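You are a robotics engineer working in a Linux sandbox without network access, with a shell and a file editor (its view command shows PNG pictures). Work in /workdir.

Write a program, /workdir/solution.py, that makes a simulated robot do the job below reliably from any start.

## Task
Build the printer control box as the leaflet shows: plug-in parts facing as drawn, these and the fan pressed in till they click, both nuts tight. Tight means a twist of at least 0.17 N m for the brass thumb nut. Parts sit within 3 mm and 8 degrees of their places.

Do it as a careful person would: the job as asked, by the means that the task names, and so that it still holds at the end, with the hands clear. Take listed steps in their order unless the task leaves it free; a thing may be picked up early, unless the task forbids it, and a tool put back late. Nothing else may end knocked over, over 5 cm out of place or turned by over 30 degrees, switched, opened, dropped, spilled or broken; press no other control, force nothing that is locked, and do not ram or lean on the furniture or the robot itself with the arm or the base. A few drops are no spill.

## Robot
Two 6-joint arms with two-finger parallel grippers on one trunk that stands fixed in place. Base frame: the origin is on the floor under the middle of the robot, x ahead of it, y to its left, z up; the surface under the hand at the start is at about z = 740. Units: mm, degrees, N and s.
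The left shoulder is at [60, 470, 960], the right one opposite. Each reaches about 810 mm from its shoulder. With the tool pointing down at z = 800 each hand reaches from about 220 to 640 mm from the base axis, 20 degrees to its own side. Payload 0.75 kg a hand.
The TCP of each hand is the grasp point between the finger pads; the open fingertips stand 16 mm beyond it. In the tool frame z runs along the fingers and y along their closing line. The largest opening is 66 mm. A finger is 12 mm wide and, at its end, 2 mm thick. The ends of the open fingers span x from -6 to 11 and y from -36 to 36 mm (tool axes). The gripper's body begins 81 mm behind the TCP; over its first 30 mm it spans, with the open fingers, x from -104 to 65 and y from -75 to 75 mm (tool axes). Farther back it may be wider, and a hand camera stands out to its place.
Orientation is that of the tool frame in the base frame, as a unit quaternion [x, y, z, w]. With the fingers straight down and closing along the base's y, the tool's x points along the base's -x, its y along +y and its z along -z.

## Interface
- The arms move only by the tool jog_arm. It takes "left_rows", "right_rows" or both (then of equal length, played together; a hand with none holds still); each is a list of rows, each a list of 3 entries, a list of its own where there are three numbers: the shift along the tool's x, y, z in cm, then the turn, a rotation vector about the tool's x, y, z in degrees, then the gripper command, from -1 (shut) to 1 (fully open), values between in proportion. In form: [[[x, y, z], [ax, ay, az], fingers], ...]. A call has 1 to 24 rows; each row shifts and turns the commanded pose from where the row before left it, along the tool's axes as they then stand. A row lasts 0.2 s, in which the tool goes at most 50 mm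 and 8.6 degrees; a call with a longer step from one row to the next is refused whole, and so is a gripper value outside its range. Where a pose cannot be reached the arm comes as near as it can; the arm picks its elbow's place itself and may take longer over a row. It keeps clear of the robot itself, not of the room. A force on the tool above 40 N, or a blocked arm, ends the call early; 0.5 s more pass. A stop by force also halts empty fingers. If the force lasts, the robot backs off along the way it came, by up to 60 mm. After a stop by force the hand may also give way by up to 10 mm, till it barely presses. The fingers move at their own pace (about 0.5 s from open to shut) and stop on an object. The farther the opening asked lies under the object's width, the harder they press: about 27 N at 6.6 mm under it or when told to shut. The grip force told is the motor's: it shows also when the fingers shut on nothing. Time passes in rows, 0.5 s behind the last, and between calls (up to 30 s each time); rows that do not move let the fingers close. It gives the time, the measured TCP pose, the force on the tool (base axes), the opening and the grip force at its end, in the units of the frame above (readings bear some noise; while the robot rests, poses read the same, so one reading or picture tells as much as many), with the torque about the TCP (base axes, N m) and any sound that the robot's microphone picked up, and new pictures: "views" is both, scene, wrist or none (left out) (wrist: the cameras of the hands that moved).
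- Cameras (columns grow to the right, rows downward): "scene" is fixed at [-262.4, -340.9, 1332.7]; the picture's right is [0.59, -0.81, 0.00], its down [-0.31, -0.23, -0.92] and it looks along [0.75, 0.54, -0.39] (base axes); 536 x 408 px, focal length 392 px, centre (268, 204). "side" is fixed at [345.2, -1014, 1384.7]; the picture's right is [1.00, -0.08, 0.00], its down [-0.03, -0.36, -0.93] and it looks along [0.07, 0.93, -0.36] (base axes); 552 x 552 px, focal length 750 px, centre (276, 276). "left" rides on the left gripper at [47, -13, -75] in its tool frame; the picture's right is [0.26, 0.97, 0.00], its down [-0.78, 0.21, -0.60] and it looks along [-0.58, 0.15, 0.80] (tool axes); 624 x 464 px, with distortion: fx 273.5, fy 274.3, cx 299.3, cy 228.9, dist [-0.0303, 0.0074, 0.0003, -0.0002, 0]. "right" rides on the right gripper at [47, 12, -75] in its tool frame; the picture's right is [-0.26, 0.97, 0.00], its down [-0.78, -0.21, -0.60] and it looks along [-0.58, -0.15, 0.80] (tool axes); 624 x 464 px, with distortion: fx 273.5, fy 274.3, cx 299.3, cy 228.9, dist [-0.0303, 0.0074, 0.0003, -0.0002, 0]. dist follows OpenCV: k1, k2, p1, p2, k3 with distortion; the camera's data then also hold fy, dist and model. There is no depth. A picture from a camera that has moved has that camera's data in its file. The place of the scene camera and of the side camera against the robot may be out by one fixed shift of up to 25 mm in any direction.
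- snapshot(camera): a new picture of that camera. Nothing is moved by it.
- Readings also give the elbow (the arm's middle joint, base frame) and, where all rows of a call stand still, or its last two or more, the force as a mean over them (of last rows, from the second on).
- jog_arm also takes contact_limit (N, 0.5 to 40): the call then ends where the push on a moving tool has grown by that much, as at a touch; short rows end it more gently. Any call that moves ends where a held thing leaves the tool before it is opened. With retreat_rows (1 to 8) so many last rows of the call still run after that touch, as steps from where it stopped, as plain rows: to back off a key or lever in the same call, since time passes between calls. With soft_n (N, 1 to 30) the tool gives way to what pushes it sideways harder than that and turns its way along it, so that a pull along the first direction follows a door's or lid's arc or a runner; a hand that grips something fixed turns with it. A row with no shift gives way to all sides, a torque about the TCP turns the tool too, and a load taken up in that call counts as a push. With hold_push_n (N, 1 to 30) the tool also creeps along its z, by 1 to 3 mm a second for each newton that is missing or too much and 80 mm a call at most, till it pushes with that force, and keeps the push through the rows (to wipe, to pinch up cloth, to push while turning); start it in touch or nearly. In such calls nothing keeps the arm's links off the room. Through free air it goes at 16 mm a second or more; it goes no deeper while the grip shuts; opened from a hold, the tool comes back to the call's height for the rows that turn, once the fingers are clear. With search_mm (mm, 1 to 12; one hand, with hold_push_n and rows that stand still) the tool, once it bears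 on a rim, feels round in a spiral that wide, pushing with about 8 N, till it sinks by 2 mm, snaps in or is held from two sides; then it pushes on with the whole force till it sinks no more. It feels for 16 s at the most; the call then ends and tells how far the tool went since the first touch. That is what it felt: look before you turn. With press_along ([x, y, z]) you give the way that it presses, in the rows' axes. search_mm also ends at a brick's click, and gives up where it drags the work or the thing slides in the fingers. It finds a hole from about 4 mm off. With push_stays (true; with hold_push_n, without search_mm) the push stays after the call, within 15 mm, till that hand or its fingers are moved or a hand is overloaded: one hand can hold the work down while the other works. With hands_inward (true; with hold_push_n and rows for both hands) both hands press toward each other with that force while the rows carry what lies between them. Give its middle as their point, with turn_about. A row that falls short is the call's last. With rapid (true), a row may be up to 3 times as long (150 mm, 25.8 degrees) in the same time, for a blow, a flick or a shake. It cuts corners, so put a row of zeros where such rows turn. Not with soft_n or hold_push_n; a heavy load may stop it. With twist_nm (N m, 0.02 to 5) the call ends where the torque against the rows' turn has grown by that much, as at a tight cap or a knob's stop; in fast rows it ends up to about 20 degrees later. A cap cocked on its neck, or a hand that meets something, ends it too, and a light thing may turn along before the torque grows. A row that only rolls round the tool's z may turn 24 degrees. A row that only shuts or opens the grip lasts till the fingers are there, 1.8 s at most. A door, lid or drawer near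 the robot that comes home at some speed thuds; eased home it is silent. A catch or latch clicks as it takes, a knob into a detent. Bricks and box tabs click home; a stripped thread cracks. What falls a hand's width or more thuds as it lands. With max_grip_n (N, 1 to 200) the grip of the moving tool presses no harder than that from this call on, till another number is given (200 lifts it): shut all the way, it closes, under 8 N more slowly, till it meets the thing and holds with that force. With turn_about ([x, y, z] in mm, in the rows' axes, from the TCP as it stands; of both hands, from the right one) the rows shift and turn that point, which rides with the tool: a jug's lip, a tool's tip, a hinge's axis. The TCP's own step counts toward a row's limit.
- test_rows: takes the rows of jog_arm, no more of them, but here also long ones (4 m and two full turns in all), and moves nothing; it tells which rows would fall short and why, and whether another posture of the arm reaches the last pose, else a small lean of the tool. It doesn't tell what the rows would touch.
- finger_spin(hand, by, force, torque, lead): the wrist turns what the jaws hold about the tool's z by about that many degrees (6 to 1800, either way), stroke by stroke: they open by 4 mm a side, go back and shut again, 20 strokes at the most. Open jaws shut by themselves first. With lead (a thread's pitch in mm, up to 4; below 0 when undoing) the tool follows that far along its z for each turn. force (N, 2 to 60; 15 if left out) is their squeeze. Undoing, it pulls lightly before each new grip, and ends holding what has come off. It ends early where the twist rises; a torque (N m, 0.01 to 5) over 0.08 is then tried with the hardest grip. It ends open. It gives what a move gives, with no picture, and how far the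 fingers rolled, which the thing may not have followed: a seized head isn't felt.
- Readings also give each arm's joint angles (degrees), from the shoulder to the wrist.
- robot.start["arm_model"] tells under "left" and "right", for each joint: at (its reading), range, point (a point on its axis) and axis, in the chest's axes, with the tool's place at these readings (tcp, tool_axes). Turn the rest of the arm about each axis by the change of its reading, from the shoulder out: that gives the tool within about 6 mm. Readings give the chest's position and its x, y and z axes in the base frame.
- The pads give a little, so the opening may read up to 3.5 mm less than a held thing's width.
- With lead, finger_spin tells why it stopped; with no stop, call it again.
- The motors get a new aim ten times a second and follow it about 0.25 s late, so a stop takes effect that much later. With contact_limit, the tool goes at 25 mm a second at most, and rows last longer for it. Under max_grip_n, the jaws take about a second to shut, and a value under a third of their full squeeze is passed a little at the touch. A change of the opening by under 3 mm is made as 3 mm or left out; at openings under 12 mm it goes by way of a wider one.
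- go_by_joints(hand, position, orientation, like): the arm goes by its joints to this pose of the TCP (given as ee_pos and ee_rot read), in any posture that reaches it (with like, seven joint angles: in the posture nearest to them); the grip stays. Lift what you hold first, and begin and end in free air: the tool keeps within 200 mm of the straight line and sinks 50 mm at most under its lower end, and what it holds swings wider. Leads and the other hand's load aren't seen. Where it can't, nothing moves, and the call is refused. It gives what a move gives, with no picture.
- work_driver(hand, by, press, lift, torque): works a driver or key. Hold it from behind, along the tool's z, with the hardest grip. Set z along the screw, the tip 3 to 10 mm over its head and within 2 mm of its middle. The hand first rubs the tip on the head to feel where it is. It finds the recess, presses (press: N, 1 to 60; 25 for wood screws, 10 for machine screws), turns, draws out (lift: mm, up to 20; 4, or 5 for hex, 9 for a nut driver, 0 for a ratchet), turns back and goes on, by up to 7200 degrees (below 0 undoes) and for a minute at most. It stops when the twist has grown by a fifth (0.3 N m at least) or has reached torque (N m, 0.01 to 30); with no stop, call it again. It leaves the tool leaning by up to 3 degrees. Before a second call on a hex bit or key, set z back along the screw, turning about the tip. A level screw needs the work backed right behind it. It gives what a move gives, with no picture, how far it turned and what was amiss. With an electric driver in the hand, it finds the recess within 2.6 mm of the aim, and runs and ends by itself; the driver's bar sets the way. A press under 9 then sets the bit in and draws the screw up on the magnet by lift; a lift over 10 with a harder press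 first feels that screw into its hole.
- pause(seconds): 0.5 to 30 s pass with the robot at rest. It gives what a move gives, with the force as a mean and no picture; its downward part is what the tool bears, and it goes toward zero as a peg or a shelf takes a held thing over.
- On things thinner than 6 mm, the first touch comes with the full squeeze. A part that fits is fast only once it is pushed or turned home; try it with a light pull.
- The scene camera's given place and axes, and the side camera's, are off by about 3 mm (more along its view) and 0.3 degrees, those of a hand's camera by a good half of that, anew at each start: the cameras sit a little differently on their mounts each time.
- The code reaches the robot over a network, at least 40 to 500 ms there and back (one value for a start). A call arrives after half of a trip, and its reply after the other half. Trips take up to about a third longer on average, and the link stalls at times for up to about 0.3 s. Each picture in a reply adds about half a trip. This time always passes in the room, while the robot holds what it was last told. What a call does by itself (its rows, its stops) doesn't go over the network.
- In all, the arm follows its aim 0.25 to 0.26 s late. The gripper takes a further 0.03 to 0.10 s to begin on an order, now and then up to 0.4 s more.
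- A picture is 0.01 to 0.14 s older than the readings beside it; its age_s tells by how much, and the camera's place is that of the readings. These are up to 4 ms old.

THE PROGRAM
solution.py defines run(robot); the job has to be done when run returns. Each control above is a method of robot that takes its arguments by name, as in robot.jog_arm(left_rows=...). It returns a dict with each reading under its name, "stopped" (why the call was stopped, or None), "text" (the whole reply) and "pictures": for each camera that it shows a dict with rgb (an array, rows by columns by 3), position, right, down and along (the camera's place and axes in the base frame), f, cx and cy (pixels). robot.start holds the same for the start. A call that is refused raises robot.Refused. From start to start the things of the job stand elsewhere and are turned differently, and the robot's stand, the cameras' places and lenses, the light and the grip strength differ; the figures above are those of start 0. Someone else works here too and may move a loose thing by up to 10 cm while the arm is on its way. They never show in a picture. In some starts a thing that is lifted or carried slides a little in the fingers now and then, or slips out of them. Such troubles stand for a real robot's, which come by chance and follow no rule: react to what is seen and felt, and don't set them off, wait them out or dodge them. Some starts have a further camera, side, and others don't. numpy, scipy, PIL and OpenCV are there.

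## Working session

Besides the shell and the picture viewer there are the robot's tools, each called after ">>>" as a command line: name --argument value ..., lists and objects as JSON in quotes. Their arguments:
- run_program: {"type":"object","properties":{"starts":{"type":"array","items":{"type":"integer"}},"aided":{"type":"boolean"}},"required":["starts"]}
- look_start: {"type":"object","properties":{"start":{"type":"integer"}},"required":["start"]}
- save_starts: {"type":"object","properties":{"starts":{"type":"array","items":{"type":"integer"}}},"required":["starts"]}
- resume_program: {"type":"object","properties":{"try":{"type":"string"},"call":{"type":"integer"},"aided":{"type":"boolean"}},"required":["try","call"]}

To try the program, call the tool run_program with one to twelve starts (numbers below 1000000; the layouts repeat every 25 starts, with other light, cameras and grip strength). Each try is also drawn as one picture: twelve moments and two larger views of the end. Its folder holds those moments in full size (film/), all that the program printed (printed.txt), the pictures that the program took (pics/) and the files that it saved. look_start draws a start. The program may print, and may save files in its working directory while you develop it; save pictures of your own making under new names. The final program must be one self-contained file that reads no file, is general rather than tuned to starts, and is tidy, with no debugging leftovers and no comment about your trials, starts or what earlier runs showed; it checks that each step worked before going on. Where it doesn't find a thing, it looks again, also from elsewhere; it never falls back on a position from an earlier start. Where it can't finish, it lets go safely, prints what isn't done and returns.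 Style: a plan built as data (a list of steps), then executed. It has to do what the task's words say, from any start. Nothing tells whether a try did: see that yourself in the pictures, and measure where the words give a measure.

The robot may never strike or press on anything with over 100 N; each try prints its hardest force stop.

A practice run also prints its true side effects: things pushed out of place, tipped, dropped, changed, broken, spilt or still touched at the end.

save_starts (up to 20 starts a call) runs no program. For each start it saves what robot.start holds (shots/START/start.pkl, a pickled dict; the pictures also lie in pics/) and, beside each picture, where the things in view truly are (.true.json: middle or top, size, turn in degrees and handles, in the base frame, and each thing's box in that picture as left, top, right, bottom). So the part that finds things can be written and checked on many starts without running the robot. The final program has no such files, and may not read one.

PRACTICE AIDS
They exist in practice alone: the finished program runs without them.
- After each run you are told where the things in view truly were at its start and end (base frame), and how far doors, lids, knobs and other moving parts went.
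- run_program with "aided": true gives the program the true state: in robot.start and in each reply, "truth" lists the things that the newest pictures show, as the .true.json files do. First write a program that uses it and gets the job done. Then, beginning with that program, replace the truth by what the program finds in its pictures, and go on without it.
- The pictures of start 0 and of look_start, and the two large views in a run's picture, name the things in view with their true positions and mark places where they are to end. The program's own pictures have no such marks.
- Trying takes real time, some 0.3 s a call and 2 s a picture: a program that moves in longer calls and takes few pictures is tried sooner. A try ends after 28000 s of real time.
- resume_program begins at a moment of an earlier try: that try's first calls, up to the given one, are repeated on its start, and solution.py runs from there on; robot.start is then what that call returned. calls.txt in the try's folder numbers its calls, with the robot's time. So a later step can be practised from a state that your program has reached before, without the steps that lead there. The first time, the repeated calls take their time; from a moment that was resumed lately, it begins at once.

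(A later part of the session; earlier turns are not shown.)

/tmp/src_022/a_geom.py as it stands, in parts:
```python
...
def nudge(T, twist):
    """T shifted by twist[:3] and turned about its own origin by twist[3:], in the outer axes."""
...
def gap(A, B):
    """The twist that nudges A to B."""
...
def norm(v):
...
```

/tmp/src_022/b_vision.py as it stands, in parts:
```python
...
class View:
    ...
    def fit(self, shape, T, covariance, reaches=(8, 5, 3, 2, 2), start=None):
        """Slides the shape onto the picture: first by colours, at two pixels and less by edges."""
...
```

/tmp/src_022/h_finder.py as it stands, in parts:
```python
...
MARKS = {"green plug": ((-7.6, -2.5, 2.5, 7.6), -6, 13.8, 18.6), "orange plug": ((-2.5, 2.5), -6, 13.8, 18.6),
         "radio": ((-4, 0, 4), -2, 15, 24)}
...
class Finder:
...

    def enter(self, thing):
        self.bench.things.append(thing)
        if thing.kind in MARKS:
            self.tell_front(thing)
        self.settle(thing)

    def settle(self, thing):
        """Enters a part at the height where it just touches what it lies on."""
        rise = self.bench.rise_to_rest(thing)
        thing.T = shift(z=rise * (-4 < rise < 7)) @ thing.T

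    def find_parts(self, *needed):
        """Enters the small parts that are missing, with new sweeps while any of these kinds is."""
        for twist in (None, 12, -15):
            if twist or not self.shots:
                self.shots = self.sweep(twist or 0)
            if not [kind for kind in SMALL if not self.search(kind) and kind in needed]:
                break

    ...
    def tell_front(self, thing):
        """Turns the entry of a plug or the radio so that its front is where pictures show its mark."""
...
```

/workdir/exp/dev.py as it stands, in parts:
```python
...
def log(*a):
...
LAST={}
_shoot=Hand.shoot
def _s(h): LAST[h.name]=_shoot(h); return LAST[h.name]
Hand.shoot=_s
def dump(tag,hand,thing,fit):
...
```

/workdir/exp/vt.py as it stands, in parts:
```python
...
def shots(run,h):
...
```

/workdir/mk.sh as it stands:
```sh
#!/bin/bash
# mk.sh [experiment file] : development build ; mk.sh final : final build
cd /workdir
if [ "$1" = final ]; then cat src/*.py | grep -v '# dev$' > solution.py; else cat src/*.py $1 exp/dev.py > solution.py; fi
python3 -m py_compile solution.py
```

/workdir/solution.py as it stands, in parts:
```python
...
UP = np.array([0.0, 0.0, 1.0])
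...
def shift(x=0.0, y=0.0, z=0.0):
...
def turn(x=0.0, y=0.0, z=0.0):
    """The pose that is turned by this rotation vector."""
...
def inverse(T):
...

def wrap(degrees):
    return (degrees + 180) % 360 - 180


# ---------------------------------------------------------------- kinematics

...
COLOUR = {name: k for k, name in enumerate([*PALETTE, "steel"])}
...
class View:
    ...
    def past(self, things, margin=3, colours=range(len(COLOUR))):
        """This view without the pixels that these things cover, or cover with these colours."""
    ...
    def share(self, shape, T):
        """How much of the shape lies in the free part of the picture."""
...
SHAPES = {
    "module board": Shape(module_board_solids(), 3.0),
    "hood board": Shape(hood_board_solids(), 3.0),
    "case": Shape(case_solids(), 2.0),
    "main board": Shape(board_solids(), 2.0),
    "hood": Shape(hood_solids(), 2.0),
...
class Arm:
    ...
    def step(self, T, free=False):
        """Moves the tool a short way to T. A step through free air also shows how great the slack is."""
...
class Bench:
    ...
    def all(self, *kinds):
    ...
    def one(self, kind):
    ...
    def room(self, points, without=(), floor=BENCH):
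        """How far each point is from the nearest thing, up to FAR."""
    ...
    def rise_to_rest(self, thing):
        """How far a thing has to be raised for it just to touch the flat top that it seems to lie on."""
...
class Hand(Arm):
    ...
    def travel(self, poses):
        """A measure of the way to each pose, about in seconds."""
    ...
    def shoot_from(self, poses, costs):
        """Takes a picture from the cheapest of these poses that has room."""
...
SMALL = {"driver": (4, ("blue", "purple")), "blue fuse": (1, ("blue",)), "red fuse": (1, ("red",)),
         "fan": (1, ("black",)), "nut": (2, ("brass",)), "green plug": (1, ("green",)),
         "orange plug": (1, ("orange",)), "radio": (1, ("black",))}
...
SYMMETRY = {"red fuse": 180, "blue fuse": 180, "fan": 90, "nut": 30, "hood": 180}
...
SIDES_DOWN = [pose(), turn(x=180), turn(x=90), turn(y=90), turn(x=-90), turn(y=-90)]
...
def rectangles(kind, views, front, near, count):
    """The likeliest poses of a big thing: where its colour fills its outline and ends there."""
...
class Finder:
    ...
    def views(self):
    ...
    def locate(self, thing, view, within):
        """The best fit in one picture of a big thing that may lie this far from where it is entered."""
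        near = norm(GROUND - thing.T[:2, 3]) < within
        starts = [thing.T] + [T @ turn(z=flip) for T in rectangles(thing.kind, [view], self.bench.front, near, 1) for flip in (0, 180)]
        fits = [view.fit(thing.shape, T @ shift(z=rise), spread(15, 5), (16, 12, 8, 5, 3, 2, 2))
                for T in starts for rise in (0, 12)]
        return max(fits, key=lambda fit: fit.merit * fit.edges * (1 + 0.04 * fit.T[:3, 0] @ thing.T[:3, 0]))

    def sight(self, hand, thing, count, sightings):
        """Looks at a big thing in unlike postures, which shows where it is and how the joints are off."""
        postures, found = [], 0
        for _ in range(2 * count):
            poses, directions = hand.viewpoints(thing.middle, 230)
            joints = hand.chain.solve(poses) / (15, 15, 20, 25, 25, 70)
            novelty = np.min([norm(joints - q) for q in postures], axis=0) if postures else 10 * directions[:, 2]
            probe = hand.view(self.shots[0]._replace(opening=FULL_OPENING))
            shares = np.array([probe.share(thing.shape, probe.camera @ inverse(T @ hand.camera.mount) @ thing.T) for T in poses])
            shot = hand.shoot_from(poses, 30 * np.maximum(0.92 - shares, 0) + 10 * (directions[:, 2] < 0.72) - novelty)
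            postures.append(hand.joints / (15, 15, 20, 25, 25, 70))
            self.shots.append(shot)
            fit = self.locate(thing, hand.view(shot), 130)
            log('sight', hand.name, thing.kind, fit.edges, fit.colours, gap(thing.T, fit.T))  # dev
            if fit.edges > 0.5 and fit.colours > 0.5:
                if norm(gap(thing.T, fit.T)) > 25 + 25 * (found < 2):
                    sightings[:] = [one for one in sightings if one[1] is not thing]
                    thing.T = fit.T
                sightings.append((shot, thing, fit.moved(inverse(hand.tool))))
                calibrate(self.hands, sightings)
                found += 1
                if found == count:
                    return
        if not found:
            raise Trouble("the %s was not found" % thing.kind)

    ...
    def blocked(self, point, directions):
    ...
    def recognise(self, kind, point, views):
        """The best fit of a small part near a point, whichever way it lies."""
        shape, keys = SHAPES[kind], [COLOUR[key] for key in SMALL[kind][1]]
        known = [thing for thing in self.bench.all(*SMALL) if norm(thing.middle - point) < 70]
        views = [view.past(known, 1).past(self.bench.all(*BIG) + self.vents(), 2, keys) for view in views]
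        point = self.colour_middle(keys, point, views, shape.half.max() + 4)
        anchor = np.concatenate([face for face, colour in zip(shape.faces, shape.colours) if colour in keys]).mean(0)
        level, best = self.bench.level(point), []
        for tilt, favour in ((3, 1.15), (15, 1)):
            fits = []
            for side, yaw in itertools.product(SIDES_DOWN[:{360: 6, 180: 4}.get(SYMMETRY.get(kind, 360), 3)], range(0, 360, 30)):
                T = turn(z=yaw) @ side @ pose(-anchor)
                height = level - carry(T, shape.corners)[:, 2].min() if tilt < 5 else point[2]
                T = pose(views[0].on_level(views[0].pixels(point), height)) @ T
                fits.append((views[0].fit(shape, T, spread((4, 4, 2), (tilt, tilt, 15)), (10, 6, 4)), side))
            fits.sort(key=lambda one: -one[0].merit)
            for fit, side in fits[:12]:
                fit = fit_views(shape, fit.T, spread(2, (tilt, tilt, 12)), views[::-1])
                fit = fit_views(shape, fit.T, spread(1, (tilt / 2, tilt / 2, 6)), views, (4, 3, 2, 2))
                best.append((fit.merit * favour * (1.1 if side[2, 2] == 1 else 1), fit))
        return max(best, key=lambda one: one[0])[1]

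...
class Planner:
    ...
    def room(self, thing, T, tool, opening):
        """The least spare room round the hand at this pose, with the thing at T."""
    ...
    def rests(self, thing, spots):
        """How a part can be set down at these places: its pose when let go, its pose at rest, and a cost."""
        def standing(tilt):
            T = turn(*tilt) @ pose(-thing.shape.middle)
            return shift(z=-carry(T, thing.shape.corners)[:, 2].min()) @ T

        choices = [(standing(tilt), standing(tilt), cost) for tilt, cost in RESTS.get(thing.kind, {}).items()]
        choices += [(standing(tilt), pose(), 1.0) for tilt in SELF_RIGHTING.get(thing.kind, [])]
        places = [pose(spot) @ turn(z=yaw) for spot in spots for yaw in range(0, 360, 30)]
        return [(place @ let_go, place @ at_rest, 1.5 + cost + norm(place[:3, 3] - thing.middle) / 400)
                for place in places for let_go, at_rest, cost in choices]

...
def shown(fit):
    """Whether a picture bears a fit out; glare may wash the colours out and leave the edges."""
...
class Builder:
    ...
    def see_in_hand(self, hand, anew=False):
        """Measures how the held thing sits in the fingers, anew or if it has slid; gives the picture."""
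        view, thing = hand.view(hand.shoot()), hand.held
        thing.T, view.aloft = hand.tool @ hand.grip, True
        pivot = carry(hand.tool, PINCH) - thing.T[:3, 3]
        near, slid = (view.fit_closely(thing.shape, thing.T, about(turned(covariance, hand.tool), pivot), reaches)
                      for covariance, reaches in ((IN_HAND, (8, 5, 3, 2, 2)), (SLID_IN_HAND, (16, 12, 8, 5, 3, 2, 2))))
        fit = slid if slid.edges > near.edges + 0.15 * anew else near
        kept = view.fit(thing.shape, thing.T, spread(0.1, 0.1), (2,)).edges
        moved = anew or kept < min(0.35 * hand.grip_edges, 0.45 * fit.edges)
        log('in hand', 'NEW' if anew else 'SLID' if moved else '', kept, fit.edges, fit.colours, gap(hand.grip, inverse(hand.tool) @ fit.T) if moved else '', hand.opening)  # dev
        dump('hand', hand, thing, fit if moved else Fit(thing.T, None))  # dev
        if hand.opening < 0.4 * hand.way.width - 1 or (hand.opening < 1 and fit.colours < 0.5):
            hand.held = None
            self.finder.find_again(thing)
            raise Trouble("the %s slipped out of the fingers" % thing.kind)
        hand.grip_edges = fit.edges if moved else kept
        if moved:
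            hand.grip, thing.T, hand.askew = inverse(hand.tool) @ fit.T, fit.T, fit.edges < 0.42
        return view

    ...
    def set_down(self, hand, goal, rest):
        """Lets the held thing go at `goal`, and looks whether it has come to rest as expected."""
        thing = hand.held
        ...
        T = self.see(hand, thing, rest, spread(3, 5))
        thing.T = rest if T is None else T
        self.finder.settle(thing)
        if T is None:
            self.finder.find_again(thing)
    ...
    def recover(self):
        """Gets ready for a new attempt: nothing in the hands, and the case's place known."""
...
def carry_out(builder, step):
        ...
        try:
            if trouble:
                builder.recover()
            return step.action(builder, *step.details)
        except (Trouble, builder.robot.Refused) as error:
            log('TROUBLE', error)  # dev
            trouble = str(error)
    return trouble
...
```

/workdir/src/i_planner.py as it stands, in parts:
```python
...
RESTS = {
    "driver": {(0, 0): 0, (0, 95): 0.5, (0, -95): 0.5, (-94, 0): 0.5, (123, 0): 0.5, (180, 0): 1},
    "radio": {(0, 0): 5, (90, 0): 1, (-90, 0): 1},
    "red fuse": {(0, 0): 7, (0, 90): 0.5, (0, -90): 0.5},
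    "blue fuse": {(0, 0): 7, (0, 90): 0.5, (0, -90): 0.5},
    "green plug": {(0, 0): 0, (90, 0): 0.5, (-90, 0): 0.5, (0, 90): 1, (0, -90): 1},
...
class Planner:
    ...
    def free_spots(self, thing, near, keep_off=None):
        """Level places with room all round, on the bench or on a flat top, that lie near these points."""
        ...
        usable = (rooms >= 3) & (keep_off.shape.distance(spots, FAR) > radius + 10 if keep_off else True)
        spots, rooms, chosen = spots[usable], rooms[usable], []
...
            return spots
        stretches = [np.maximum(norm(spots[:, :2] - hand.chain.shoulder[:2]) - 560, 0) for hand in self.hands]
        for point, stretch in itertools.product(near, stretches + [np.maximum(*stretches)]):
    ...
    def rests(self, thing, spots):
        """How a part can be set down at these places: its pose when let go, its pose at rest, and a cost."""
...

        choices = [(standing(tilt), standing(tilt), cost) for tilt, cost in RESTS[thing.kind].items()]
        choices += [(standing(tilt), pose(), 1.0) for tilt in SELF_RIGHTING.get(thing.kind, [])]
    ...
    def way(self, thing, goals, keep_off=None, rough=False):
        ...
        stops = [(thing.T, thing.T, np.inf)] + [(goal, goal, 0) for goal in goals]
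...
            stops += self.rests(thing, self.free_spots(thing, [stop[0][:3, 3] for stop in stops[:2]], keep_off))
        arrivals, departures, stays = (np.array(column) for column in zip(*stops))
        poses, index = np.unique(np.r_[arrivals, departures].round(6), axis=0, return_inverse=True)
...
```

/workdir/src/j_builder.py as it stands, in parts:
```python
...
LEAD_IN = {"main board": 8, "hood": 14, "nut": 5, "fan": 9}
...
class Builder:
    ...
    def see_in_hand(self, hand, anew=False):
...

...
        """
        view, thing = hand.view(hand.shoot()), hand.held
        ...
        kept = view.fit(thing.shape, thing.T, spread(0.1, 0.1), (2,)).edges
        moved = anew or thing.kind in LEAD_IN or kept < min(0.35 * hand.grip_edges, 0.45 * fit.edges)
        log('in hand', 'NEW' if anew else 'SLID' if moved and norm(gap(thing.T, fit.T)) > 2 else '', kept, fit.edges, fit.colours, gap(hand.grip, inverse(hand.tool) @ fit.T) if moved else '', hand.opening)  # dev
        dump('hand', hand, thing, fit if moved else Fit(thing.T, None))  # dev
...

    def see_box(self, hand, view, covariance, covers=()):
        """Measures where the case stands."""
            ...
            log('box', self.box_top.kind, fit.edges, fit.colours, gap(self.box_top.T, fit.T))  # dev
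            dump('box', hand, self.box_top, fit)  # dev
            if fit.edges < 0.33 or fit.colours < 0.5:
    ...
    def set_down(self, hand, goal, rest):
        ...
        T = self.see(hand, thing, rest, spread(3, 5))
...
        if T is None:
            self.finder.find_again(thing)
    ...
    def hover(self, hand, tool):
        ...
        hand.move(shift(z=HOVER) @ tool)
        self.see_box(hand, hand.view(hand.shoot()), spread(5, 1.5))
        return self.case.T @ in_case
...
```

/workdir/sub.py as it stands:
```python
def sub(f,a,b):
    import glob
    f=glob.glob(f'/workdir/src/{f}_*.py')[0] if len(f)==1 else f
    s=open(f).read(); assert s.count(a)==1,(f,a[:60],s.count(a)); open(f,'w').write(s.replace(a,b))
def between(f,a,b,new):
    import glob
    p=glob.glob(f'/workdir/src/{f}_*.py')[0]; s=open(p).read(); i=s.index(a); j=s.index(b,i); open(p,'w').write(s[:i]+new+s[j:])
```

```bash
cd /workdir; cat > /tmp/e1.py <<'E'
exec(open('/workdir/sub.py').read())
sub('j',"moved = anew or kept <","moved = anew or thing.kind in LEAD_IN or kept <")
sub('j',"'SLID' if moved else ''","'SLID' if moved and norm(gap(thing.T, fit.T)) > 2 else ''")
sub('j','''"""Measures how the held thing sits in the fingers, anew or if it has slid; gives the picture."""''',
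'''"""Measures how the held thing sits in the fingers, and gives the picture.

        A plug-in part is hard to tell from its socket, so its first measure stands unless it has plainly slid.
        """''')
sub('j',"""        thing.T = rest if T is None else T
        self.finder.settle(thing)
""","""        thing.T = rest if T is None else nudge(rest, gap(rest, T) * (1, 1, 0, 0, 0, 1))
""")
sub('i',"""        spots, rooms, chosen = spots[usable], rooms[usable], []
""","""        spots, rooms, chosen = spots[usable], rooms[usable], []
        if not usable.any():
            return spots
""")
sub('i',"""        stops += self.rests(thing, self.free_spots(thing, [stop[0][:3, 3] for stop in stops[:2]], keep_off))
""","""        if thing.kind in RESTS:
            stops += self.rests(thing, self.free_spots(thing, [stop[0][:3, 3] for stop in stops[:2]], keep_off))
""")
sub('i',"RESTS.get(thing.kind, {}).items()","RESTS[thing.kind].items()")
E
python3 /tmp/e1.py && diff -r src /tmp/src_022 | grep -c '^[<>]'; cat src/b_vision.py
```

```text
19


# ---------------------------------------------------------------- pictures and shapes

# Each material's spread of tint and its colours from shade to glare, with the bench balanced to BENCH_COLOUR.
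BENCH_COLOUR = np.array([190.0, 155.0, 110.0])
PALETTE = {
    "wood": (0.02, "50381f 805f3d 9c7b50 b49060 b8966b c09f76 caac85 dcc098"),
    "fibre": (0.02, "44301e 63462d 7a5e44 815f41 8b6a4b 9d7852 a9845d b8956f"),
    "black": (0.03, "090807 101710 1d150f 1e1b19 1c2019 332f2c 383028 45403b 534f4b 6b665e 737373 908d8e"),
    "grey": (0.025, "6b5e50 837360 8d8b8f be9f91 baab96 bdb09f b8b0aa 9a9488 dcd0c0 f5ecdd"),
    "blue": (0.06, "0b131e 0a1931 0c2232 222837 162e51 283e61 2d548d 465c80 4775ac 7798ba 2c62b4 a0c0e8"),
    "purple": (0.07, "2c1830 38184c 523565 6a5376 5f2d8c"),
    "red": (0.06, "53140e 461910 ae2c23 a3372d 994136 c83028 d87068"),
    "green": (0.042, "294521 323f1f 46874a 4c844b 658a58 60945c 4ca856 80c084"),
    "circuit": (0.04, "182c1a 26502f 315938 3a553a 496045 6b7c63 3c7448"),
    "orange": (0.055, "4f1f08 76330c 6f3719 a1501f b16030 dc7430 e89058"),
    "brass": (0.04, "3d2b0f 583a14 6e420f 7a5925 98701c ae8639 c8a352 e9cc84 fbe6a0 fff6c0"),
}
COLOUR = {name: k for k, name in enumerate([*PALETTE, "steel"])}


def colour_table():
    """For every colour, in steps of four levels: the chance of each material. Steel may mirror anything."""
    def features(rgb, width):
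        r, g, b = np.log(rgb + 20.0).T
        return np.c_[(r - g) / width, (b - g) / width, (r + g + b) / 0.55].astype(np.float32)

    densities = []
    for width, codes in PALETTE.values():
        grid = features(np.indices((64, 64, 64)).reshape(3, -1).T * 4 + 2, width)
        swatches = features(np.reshape(list(bytes.fromhex(codes)), (-1, 3)), width)
        densities.append(np.mean([(1 + norm(grid - one) ** 2 / 6) ** -4.5 for one in swatches], axis=0) / width ** 2)
    densities = np.array(densities).T
    shares = densities * [0.4 if name in ("wood", "fibre") else 0.05 for name in PALETTE]
    chances = densities / (densities + shares.sum(1, keepdims=True) - shares + 1e-3)
    steel = np.maximum(chances[:, COLOUR["grey"]], 0.6 - 0.4 * chances[:, COLOUR["black"]])
    return np.c_[chances, steel].astype(np.float32)


CHANCES = colour_table()


class Shape:
    """A thing made of convex solids, each given as (colour, corner points); a nest may hide it below `sunk`."""

    def __init__(self, solids, spacing=1.0, sunk=-np.inf):
        self.sunk = sunk
        self.solids = solids  # dev
        self.faces, self.first_faces, normals, colours, edges = [], [], [], [], {}
        for number, (colour, corners) in enumerate(solids):
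            self.first_faces.append(len(self.faces))
            planes = ConvexHull(corners).equations
            for plane in planes[np.unique(np.round(planes, 4) + 0.0, axis=0, return_index=True)[1]]:
                ring = np.flatnonzero(np.abs(corners @ plane[:3] + plane[3]) < 0.02)
                spokes = corners[ring] - corners[ring].mean(0)
                ring = ring[np.argsort(np.arctan2(spokes @ np.cross(plane[:3], spokes[0]), spokes @ spokes[0]))]
                for a, b in zip(ring, np.roll(ring, -1)):
                    edge = edges.setdefault((number, min(a, b), max(a, b)), [corners[a], corners[b]])
                    edge.append(len(self.faces))
                self.faces.append(corners[ring])
                normals.append(plane[:3])
                colours.append(COLOUR[colour])
        self.normals, self.colours = np.array(normals), np.array(colours)
        self.anchors = np.array([face[0] for face in self.faces])
        self.corners = np.concatenate(self.faces)
        self.starts = np.cumsum([0] + [len(face) for face in self.faces])
        points, tangents, sides = [], [], []
        for a, b, *pair in edges.values():
            count = int(round(norm(b - a) / spacing))
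            for k in range(count):
                points.append(a + (b - a) * (k + 0.5) / count)
                tangents.append(unit(b - a))
                sides.append((pair[0], pair[-1]))
        self.points, self.tangents, self.sides = np.array(points), np.array(tangents), np.array(sides)
        self.middle = (self.corners.min(0) + self.corners.max(0)) / 2
        self.half = np.ptp(self.corners, axis=0) / 2

    def distance(self, points, far):
        """How far at least each point is from the shape (below zero: inside), up to `far`."""
        distances = np.full(len(points), float(far))
        near = np.flatnonzero((np.abs(points - self.middle) < self.half + far).all(1))
        if len(near):
            heights = self.normals @ points[near].T - np.sum(self.normals * self.anchors, axis=1)[:, None]
            distances[near] = np.min([faces.max(0) for faces in np.split(heights, self.first_faces[1:])], axis=0)
        return np.minimum(distances, far)


def box(colour, x, y, z):
    """A block from its three ranges; a single number is a width about zero."""
    spans = [(-s / 2, s / 2) if np.isscalar(s) else s for s in (x, y, z)]
    return colour, np.array(list(itertools.product(*spans)), float)


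def prism(colour, x, y, z, radius, sides=12):
    angles = 2 * np.pi * np.arange(sides) / sides
    return colour, np.array([(x + radius * np.cos(a), y + radius * np.sin(a), h) for a in angles for h in z])


def frame(colour, x, y, z, length, width, wall):
    """Four walls round a pocket of this length and width."""
    a, b = length / 2, width / 2
    return ([box(colour, sorted((x + s * a, x + s * (a + wall))), (y - b - wall, y + b + wall), z) for s in (-1, 1)]
            + [box(colour, (x - a, x + a), sorted((y + s * b, y + s * (b + wall))), z) for s in (-1, 1)])


class Lens:
    def __init__(self, picture):
        self.height, self.width = picture["rgb"].shape[:2]
        self.focal = np.array([picture["f"], picture.get("fy", picture["f"])])
        self.centre = np.array([picture["cx"], picture["cy"]])
        matrix = np.array([[self.focal[0], 0, self.centre[0]], [0, self.focal[1], self.centre[1]], [0, 0, 1]])
        self.maps = cv2.initUndistortRectifyMap(matrix, np.array(picture.get("dist", np.zeros(5)), float), None,
                                                matrix, (self.width, self.height), cv2.CV_32FC1)
        self.rays = self.ray(np.dstack(np.meshgrid(np.arange(self.width), np.arange(self.height)))).astype(np.float32)

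    def straighten(self, rgb):
        return cv2.remap(rgb, *self.maps, cv2.INTER_CUBIC, borderMode=cv2.BORDER_REPLICATE)

    def project(self, points):
        return points[..., :2] / np.maximum(points[..., 2:], 5.0) * self.focal + self.centre

    def ray(self, pixels):
        flat = (np.asarray(pixels) - self.centre) / self.focal
        return np.concatenate([flat, np.ones_like(flat[..., :1])], axis=-1)

    def render(self, shape, T):
        """Nearness (1 / depth) and face number (-1 for none) at each pixel; T is in the camera's frame."""
        nearness = np.zeros((self.height, self.width), np.float32)
        faces = np.full(nearness.shape, -1, np.int16)
        pixels = self.project(carry(T, shape.corners))
        normals = shape.normals @ T[:3, :3].T
        offsets = np.sum(normals * carry(T, shape.anchors), axis=1)
        low = np.maximum(np.floor(np.minimum.reduceat(pixels, shape.starts[:-1])), 0).astype(int)
        high = np.minimum(np.maximum.reduceat(pixels, shape.starts[:-1]) + 2, (self.width, self.height)).astype(int)
        for k in np.flatnonzero((offsets < -0.5) & (high > low).all(1)):
            window = np.s_[low[k, 1]:high[k, 1], low[k, 0]:high[k, 0]]
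            inside = np.zeros(faces[window].shape, np.uint8)
            ring = pixels[shape.starts[k]:shape.starts[k + 1]] - low[k]
            cv2.fillConvexPoly(inside, np.round(ring * 16).astype(np.int32), 1, shift=4)
            near = self.rays[window] @ (normals[k] / offsets[k]).astype(np.float32)
            front = (inside > 0) & (near > nearness[window])
            nearness[window][front] = near[front]
            faces[window][front] = k
        return nearness, faces


def sample(image, pixels, mode=cv2.INTER_LINEAR):
    pixels = np.asarray(pixels, np.float32)
    return cv2.remap(image, pixels[..., 0], pixels[..., 1], mode, borderMode=cv2.BORDER_REPLICATE)


def widen(mask, by):
    return cv2.dilate(mask.astype(np.uint8), cv2.getStructuringElement(cv2.MORPH_ELLIPSE, (2 * by + 1,) * 2)) > 0


def spread(position, rotation):
    """A pose covariance from standard deviations, each one number or three."""
    return np.diag(np.r_[np.ones(3) * position, np.ones(3) * rotation] ** 2)


def turned(covariance, T):
    both = np.kron(np.eye(2), T[:3, :3])
    return both @ covariance @ both.T


def about(covariance, pivot):
    """The covariance of a pose whose turns go about a point this far from its origin."""
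    lever = np.eye(6)
    lever[:3, 3:] = np.radians(np.cross(np.eye(3), pivot))
    return lever @ covariance @ lever.T


class Fit:
    """A pose, its covariance, and how well the picture bears it out."""

    def __init__(self, T, covariance, edges=0.0, colours=0.0, area=0):
        self.T, self.covariance = T, covariance
        self.edges, self.colours, self.area = edges, colours, area

    def moved(self, by):
        return Fit(by @ self.T, turned(self.covariance, by), self.edges, self.colours, self.area)

    @property
    def merit(self):
        return (self.colours - 0.35) * self.area * (0.3 + self.edges)


class View:
    """One picture of a hand camera. Poses go in and out in the frame that `camera` is given in."""

    def __init__(self, lens, rgb, camera, hidden):
        self.lens, self.camera, self.hidden = lens, camera, hidden
        self.aloft = False
        self.image = cv2.GaussianBlur(rgb.astype(np.float32), (0, 0), 0.6)
        level = np.clip(self.image / 4, 0, 63).astype(np.int32)
        self.codes = level @ np.array([64 * 64, 64, 1], np.int32)

    def chance(self, *colours):
        """The chance at each pixel of the likeliest of these materials."""
        return CHANCES[:, colours].max(1)[self.codes]

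    def pixels(self, points):
        return self.lens.project(carry(inverse(self.camera), points))

    def on_level(self, pixels, height):
        rays = self.lens.ray(pixels) @ self.camera[:3, :3].T
        return self.camera[:3, 3] + rays * (height - self.camera[2, 3]) / np.minimum(rays[..., 2:], -1e-3)

    def shows(self, pixels, margin=3):
        size = np.array([self.lens.width, self.lens.height])
        spots = np.clip(np.round(pixels).astype(int), 0, size - 1)
        return ((pixels > margin) & (pixels < size - 1 - margin)).all(-1) & ~self.hidden[spots[..., 1], spots[..., 0]]

    def backdrop(self, things):
        """The nearness and the material (-1 for none) that these things give each pixel."""
        nearness, colours = np.zeros(self.hidden.shape, np.float32), np.full(self.hidden.shape, -1)
        for thing in things:
            near, faces = self.lens.render(thing.shape, inverse(self.camera) @ thing.T)
            front = near > nearness
            nearness[front], colours[front] = near[front], thing.shape.colours[faces[front]]
        return nearness, colours

    def past(self, things, margin=3, colours=range(len(COLOUR))):
        """This view without the pixels that these things cover, or cover with these colours."""
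        view = copy.copy(self)
        view.hidden = self.hidden | widen(np.isin(self.backdrop(things)[1], colours), margin)
        return view

    def share(self, shape, T):
        """How much of the shape lies in the free part of the picture."""
        return self.shows(self.pixels(carry(T, shape.points))).mean()

    def lowest_shown(self, shape, local):
        """The height in a thing's own frame below which it may be hidden by what it stands in."""
        return shape.sunk if (self.camera @ local)[2, 2] > 0.85 and not self.aloft else -np.inf

    def outline(self, shape, local):
        """The edge points in sight, their pixels and normals, and the faces on their two sides."""
        nearness, faces = self.lens.render(shape, local)
        points = carry(local, shape.points)
        pixels = self.lens.project(points)
        along = self.lens.project(points + 0.1 * shape.tangents @ local[:3, :3].T) - pixels
        normals = unit(along[:, ::-1] * (1, -1))
        beside = pixels[:, None] + normals[:, None] * [[-1.3], [1.3]]
        flanks = sample(faces, beside, cv2.INTER_NEAREST)
        a, b = flanks.T
        seen = (self.shows(pixels) & (flanks[:, :, None] == shape.sides[:, None]).any((1, 2))
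                & (sample(nearness, beside, cv2.INTER_NEAREST).min(1) * (points[:, 2] - 1) < 1)
                & ((np.minimum(a, b) < 0) | (shape.colours[a] != shape.colours[b])
                   | (np.sum(shape.normals[a] * shape.normals[b], axis=1) < 0.8)))
        seen &= shape.points[:, 2] > self.lowest_shown(shape, local)
        return shape.points[seen], pixels[seen], normals[seen], flanks[seen]

    def colour_borders(self, pixels, normals, colours, reach):
        """How far along each normal the first colour gives way to the second (-1: anything else)."""
        steps = np.arange(-reach - 2.5, reach + 3)
        spots = np.round(pixels[:, None] + normals[:, None] * steps[:, None]).astype(int)
        rows, columns = np.clip(spots[..., 1], 0, self.lens.height - 1), np.clip(spots[..., 0], 0, self.lens.width - 1)
        a, b = (CHANCES[self.codes[rows, columns], side[:, None]] for side in colours.T)
        contrast = np.where(colours[:, :1] < 0, 1 - b, a) - np.where(colours[:, 1:] < 0, 1 - a, b)
        response = np.lib.stride_tricks.sliding_window_view(contrast, 6, axis=1) @ (np.array([1, 2, 2, -2, -2, -1]) / 10)
        offsets = np.arange(-reach, reach + 1)
        best = np.argmax(response * np.exp(-0.5 * (offsets / reach) ** 2), axis=1)
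        strength = np.clip(2 * response[np.arange(len(best)), best] - 0.3, 0, 1)
        return offsets[best], strength

    def sharp_borders(self, pixels, normals, reach):
        """How far along each normal the nearest clear edge lies, to a fraction of a pixel."""
        steps = np.arange(-reach - 1, reach + 1.1, 0.5)
        profile = sample(self.image, pixels[:, None] + normals[:, None] * steps[:, None])
        profile = profile ** 2 / (2 * profile.mean(1, keepdims=True) + 1)
        slope = norm(profile[:, 2:] - profile[:, :-2])
        before, here, after = slope[:, :-2], slope[:, 1:-1], slope[:, 2:]
        peaks = (here > before) & (here >= after)
        best = np.argmax(peaks * np.minimum(here, 30) * np.exp(-0.5 * (steps[2:-2] / reach) ** 2), axis=1)
        before, here, after, found = (v[np.arange(len(best)), best] for v in (before, here, after, peaks))
        offsets = steps[2:-2][best] + 0.25 * (before - after) / np.minimum(before - 2 * here + after, -1e-3)
        return offsets * found, np.clip((here - 3) / 8, 0, 1) * found

    def agreement(self, shape, T):
        """The share of the thing's pixels that have the right colour, and their number."""
        local = inverse(self.camera) @ T
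        nearness, faces = self.lens.render(shape, local)
        spots = np.nonzero((faces >= 0) & ~self.hidden)
        heights = (self.lens.rays[spots] / nearness[spots][:, None] - local[:3, 3]) @ local[:3, 2]
        chances = CHANCES[self.codes[spots], shape.colours[faces[spots]]][heights > self.lowest_shown(shape, local)]
        return chances.sum() / max(len(chances), 1), len(chances)

    def halo(self, shape, T, colours):
        """How much of these colours shows in a band round the thing."""
        inside = self.lens.render(shape, inverse(self.camera) @ T)[1] >= 0
        band = widen(inside, 8) & ~widen(inside, 3) & ~self.hidden
        return self.chance(*colours)[band].sum() / (band.sum() + 1)

    def fit(self, shape, T, covariance, reaches=(8, 5, 3, 2, 2), start=None):
        """Slides the shape onto the picture: first by colours, at two pixels and less by edges."""
        back = inverse(self.camera)
        expected, prior = back @ T, np.linalg.inv(turned(covariance, back))
        local = expected if start is None else back @ start
        for reach in reaches:
            points, pixels, normals, flanks = self.outline(shape, local)
            if len(points) < 12:
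                return Fit(T, covariance)
            if reach > 2:
                colours = np.where(flanks < 0, -1, shape.colours[flanks])
                offsets, strength = self.colour_borders(pixels, normals, colours, reach)
            else:
                offsets, strength = self.sharp_borders(pixels, normals, reach)
            targets = pixels + normals * offsets[:, None]
            worth, outward = 12 / np.sqrt(len(points)), (flanks < 0) @ np.array([-1.0, 1.0])
            for round_ in range(4):
                seen = carry(local, points)
                misses = np.sum((targets - self.lens.project(seen)) * normals, axis=1)
                push = normals * self.lens.focal / seen[:, 2:]
                push = np.c_[push, -np.sum(push * seen[:, :2], axis=1) / seen[:, 2]]
                J = np.c_[push, np.radians(np.cross(seen - local[:3, 3], push))]
                weights = worth * strength / (1 + (misses * (1 + round_) / reach) ** 2)
                # Blur may swell or shrink the whole outline a little, which says nothing of the pose.
                swell = weights * outward
                weighted = J.T * weights - np.outer(J.T @ swell, swell) / (swell @ outward + 12)
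                knowledge = weighted @ J + prior
                local = nudge(local, np.linalg.solve(knowledge, weighted @ misses + prior @ gap(local, expected)))
        edges = float(np.mean(strength * (np.abs(misses) < 0.8)))
        return Fit(local, np.linalg.inv(knowledge), edges,
                   *self.agreement(shape, self.camera @ local)).moved(self.camera)

    def fit_closely(self, shape, T, covariance, reaches=(8, 5, 3, 2, 2)):
        """The best of a fit by colours and of some by edges alone, which shade and glare cannot mislead."""
        def score(fit):
            miss = gap(T, fit.T)
            return fit.edges + fit.colours / 2 - miss @ np.linalg.solve(covariance, miss) / 70

        starts = [pose(step * self.camera[:3, 1]) @ T for step in (-2.4, -1.2, 0, 1.2, 2.4)]
        return max([self.fit(shape, T, covariance, reaches)]
                   + [self.fit(shape, T, covariance, (2, 2, 2), start) for start in starts], key=score)
```

```bash
cd /workdir && grep -E " (nut|fan) " /tmp/m31.txt | awk '{split($4,a,"/"); print $3, a[2]}' | sort | awk '{if(c[$1]++<6) printf "%s %s; ",$1,$2}'; echo; cat > /tmp/e2.py <<'E'
exec(open('/workdir/sub.py').read())
between('h',"    def enter(self, thing):","    def find_parts",'''    def enter(self, thing):
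        """Enters a part, at the height where it just touches what it lies on."""
        self.bench.things.append(thing)
        if thing.kind in MARKS:
            self.tell_front(thing)
        rise = self.bench.rise_to_rest(thing)
        thing.T = shift(z=rise * (-4 < rise < 7)) @ thing.T

''')
sub('k','''            if trouble:
                builder.recover()
''','''            if trouble:
                print("Trying again to %s, as %s." % (step.words, trouble))
                builder.recover()
''')
sub('k','''        except (Trouble, builder.robot.Refused) as error:
            log('TROUBLE', error)  # dev
''','''        except Exception as error:
            log('TROUBLE', error if isinstance(error, Trouble) else 'ERR ' + traceback.format_exc()[-700:])  # dev
''')
E
python3 /tmp/e2.py; grep -n "def find_parts" -B12 src/h_finder.py | head -16; grep -n "settle" src/*.py exp/vt.py exp/dev.py | head; cat > exp/unused.py <<'E'
import ast,re,collections
src=open('/workdir/solution.py').read(); t=ast.parse(src)
names=set()
for n in ast.walk(t):
    if isinstance(n,(ast.FunctionDef,ast.ClassDef)): names.add(n.name)
    if isinstance(n,ast.Name) and isinstance(n.ctx,ast.Store): names.add(n.id)
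    if isinstance(n,ast.Attribute) and isinstance(n.ctx,ast.Store): names.add(n.attr)
    if isinstance(n,ast.arg): names.add(n.arg)
loads=collections.Counter()
for n in ast.walk(t):
    if isinstance(n,ast.Name) and isinstance(n.ctx,ast.Load): loads[n.id]+=1
    if isinstance(n,ast.Attribute) and isinstance(n.ctx,ast.Load): loads[n.attr]+=1
print('unused',[n for n in names if not loads[n]])
for f in ast.walk(t):
    if isinstance(f,ast.FunctionDef):
        st={n.id for n in ast.walk(f) if isinstance(n,ast.Name) and isinstance(n.ctx,ast.Store)}|{a.arg for a in f.args.args}
        ld={n.id for n in ast.walk(f) if isinstance(n,ast.Name) and isinstance(n.ctx,ast.Load)}
        if st-ld-{'_','self'}: print(f.name,st-ld-{'_','self'})
import builtins
print('undefined',{n.id for n in ast.walk(t) if isinstance(n,ast.Name)}-names-set(dir(builtins))-{a.asname or a.name for n in ast.walk(t) if isinstance(n,(ast.Import,ast.ImportFrom)) for a in n.names})
print('long',[(i+1,len(l)) for i,l in enumerate(src.split('\n')) if len(l)>130], len(src.split('\n')))
E
./mk.sh final; python3 exp/unused.py
```

```text
fan 0.71; fan 0.73; fan 0.74; fan 0.74; fan 0.75; fan 0.76; nut 0.00; nut 0.07; nut 0.22; nut 0.60; nut 0.61; nut 0.62; 
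377-        log('nest', fit.edges, fit.colours, gap(nest, fit.T))  # dev
378-        if fit.edges > 0.5 and fit.colours > 0.42:
379-            self.enter(Thing(kind, fit.T))
380-
381-    def enter(self, thing):
382-        """Enters a part, at the height where it just touches what it lies on."""
383-        self.bench.things.append(thing)
384-        if thing.kind in MARKS:
385-            self.tell_front(thing)
386-        rise = self.bench.rise_to_rest(thing)
387-        thing.T = shift(z=rise * (-4 < rise < 7)) @ thing.T
388-
389:    def find_parts(self, *needed):
unused ['run', '_', 'wrap']
see_box {'hand'}
undefined {'error'}
long [(1219, 135), (1362, 137), (1432, 131), (1927, 133)] 2142
```

```bash
cd /workdir && cat > /tmp/e3.py <<'E'
exec(open('/workdir/sub.py').read())
sub('a','''def wrap(degrees):
    return (degrees + 180) % 360 - 180


''','')
s=open('src/j_builder.py').read()
s=s.replace('def see_box(self, hand, view','def see_box(self, view').replace('self.see_box(hand, ','self.see_box(').replace("dump('box', hand,","dump('box', LASTHAND[0],")
open('src/j_builder.py','w').write(s)
s=open('exp/dev.py').read()
s=s.replace("def _s(h): LAST[h.name]=_shoot(h);","LASTHAND=[None]\ndef wrap(d): return (d+180)%360-180\ndef _s(h): LASTHAND[0]=h; LAST[h.name]=_shoot(h);")
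open('exp/dev.py','w').write(s)
sub('h','''            shares = np.array([probe.share(thing.shape, probe.camera @ inverse(T @ hand.camera.mount) @ thing.T) for T in poses])
''','''            shares = np.array([probe.share(thing.shape, probe.camera @ inverse(camera) @ thing.T)
                               for camera in poses @ hand.camera.mount])
''')
E
python3 /tmp/e3.py; ./mk.sh final; python3 exp/unused.py; awk 'length>128{print FILENAME": "$0}' solution.py
```

```text
unused ['run', '_']
undefined {'error'}
long [(1215, 135), (1359, 137), (1429, 131), (1924, 133)] 2139
solution.py:         starts = [thing.T] + [T @ turn(z=flip) for T in rectangles(thing.kind, [view], self.bench.front, near, 1) for flip in (0, 180)]
solution.py:             for side, yaw in itertools.product(SIDES_DOWN[:{360: 6, 180: 4}.get(SYMMETRY.get(kind, 360), 3)], range(0, 360, 30)):
solution.py:             halo = views[-1].past(self.bench.all("case", "main board", *SMALL)).halo(SHAPES[found], fit.T, [COLOUR[key] for key in keys])
solution.py:             self.shots.append(hand.shoot_from(poses, hand.travel(poses) - 30 * news + 10 * self.blocked(thing.middle, directions)))
solution.py:             clear = [self.bench.room((points[:, None] + reach * ring + 3 * UP).reshape(-1, 3), [thing]).reshape(-1, 12).min(1) > 1
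solution.py:         if not (shown(fit) and norm(miss[:2]) < 4 and -4 < miss[2] < 6.5 and norm(miss[3:5]) < (15 if thing.kind in SMALL else 2.5)):
```

```bash
cd /workdir && cat > /tmp/e4.py <<'E'
exec(open('/workdir/sub.py').read())
sub('h','''        starts = [thing.T] + [T @ turn(z=flip) for T in rectangles(thing.kind, [view], self.bench.front, near, 1) for flip in (0, 180)]
''','''        guess, = rectangles(thing.kind, [view], self.bench.front, near, 1)
''')
sub('h',"for T in starts for rise in (0, 12)]","for T in (thing.T, guess, guess @ turn(z=180)) for rise in (0, 12)]")
sub('h','''        level, best = self.bench.level(point), []
''','''        sides = SIDES_DOWN[:{360: 6, 180: 4}.get(SYMMETRY.get(kind, 360), 3)]
        level, best = self.bench.level(point), []
''')
sub('h',"itertools.product(SIDES_DOWN[:{360: 6, 180: 4}.get(SYMMETRY.get(kind, 360), 3)], range","itertools.product(sides, range")
sub('h','''            halo = views[-1].past(self.bench.all("case", "main board", *SMALL)).halo(SHAPES[found], fit.T, [COLOUR[key] for key in keys])
''','''            bare = views[-1].past(self.bench.all("case", "main board", *SMALL))
            halo = bare.halo(SHAPES[found], fit.T, [COLOUR[key] for key in keys])
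''')
sub('h','''            self.shots.append(hand.shoot_from(poses, hand.travel(poses) - 30 * news + 10 * self.blocked(thing.middle, directions)))
''','''            costs = hand.travel(poses) - 30 * news + 10 * self.blocked(thing.middle, directions)
            self.shots.append(hand.shoot_from(poses, costs))
''')
sub('i','''            clear = [self.bench.room((points[:, None] + reach * ring + 3 * UP).reshape(-1, 3), [thing]).reshape(-1, 12).min(1) > 1
                     for reach in radius * np.array([0.4, 0.8, 1.2, 1.6, 2.0, 2.4])]
''','''            rings = [points[:, None] + share * radius * ring + 3 * UP for share in (0.4, 0.8, 1.2, 1.6, 2.0, 2.4)]
            clear = [self.bench.room(one.reshape(-1, 3), [thing]).reshape(-1, len(ring)).min(1) > 1 for one in rings]
''')
sub('j','''        if not (shown(fit) and norm(miss[:2]) < 4 and -4 < miss[2] < 6.5 and norm(miss[3:5]) < (15 if thing.kind in SMALL else 2.5)):
''','''        level = norm(miss[3:5]) < (15 if thing.kind in SMALL else 2.5)
        if not (shown(fit) and level and norm(miss[:2]) < 4 and -4 < miss[2] < 6.5):
''')
E
python3 /tmp/e4.py; ./mk.sh final; python3 exp/unused.py; rm -rf /tmp/src_023; cp -r src /tmp/src_023; grep -nE "log\(|dump\(|skip\(|open\(" solution.py
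```

```text
unused ['_', 'run']
undefined {'error'}
long [] 2143
153:        r, g, b = np.log(rgb + 20.0).T
636:        tints = np.log(pixels[:, ::2] / pixels[:, 1:2])
637:        middle = np.log(BENCH_COLOUR[::2] / BENCH_COLOUR[1])
```

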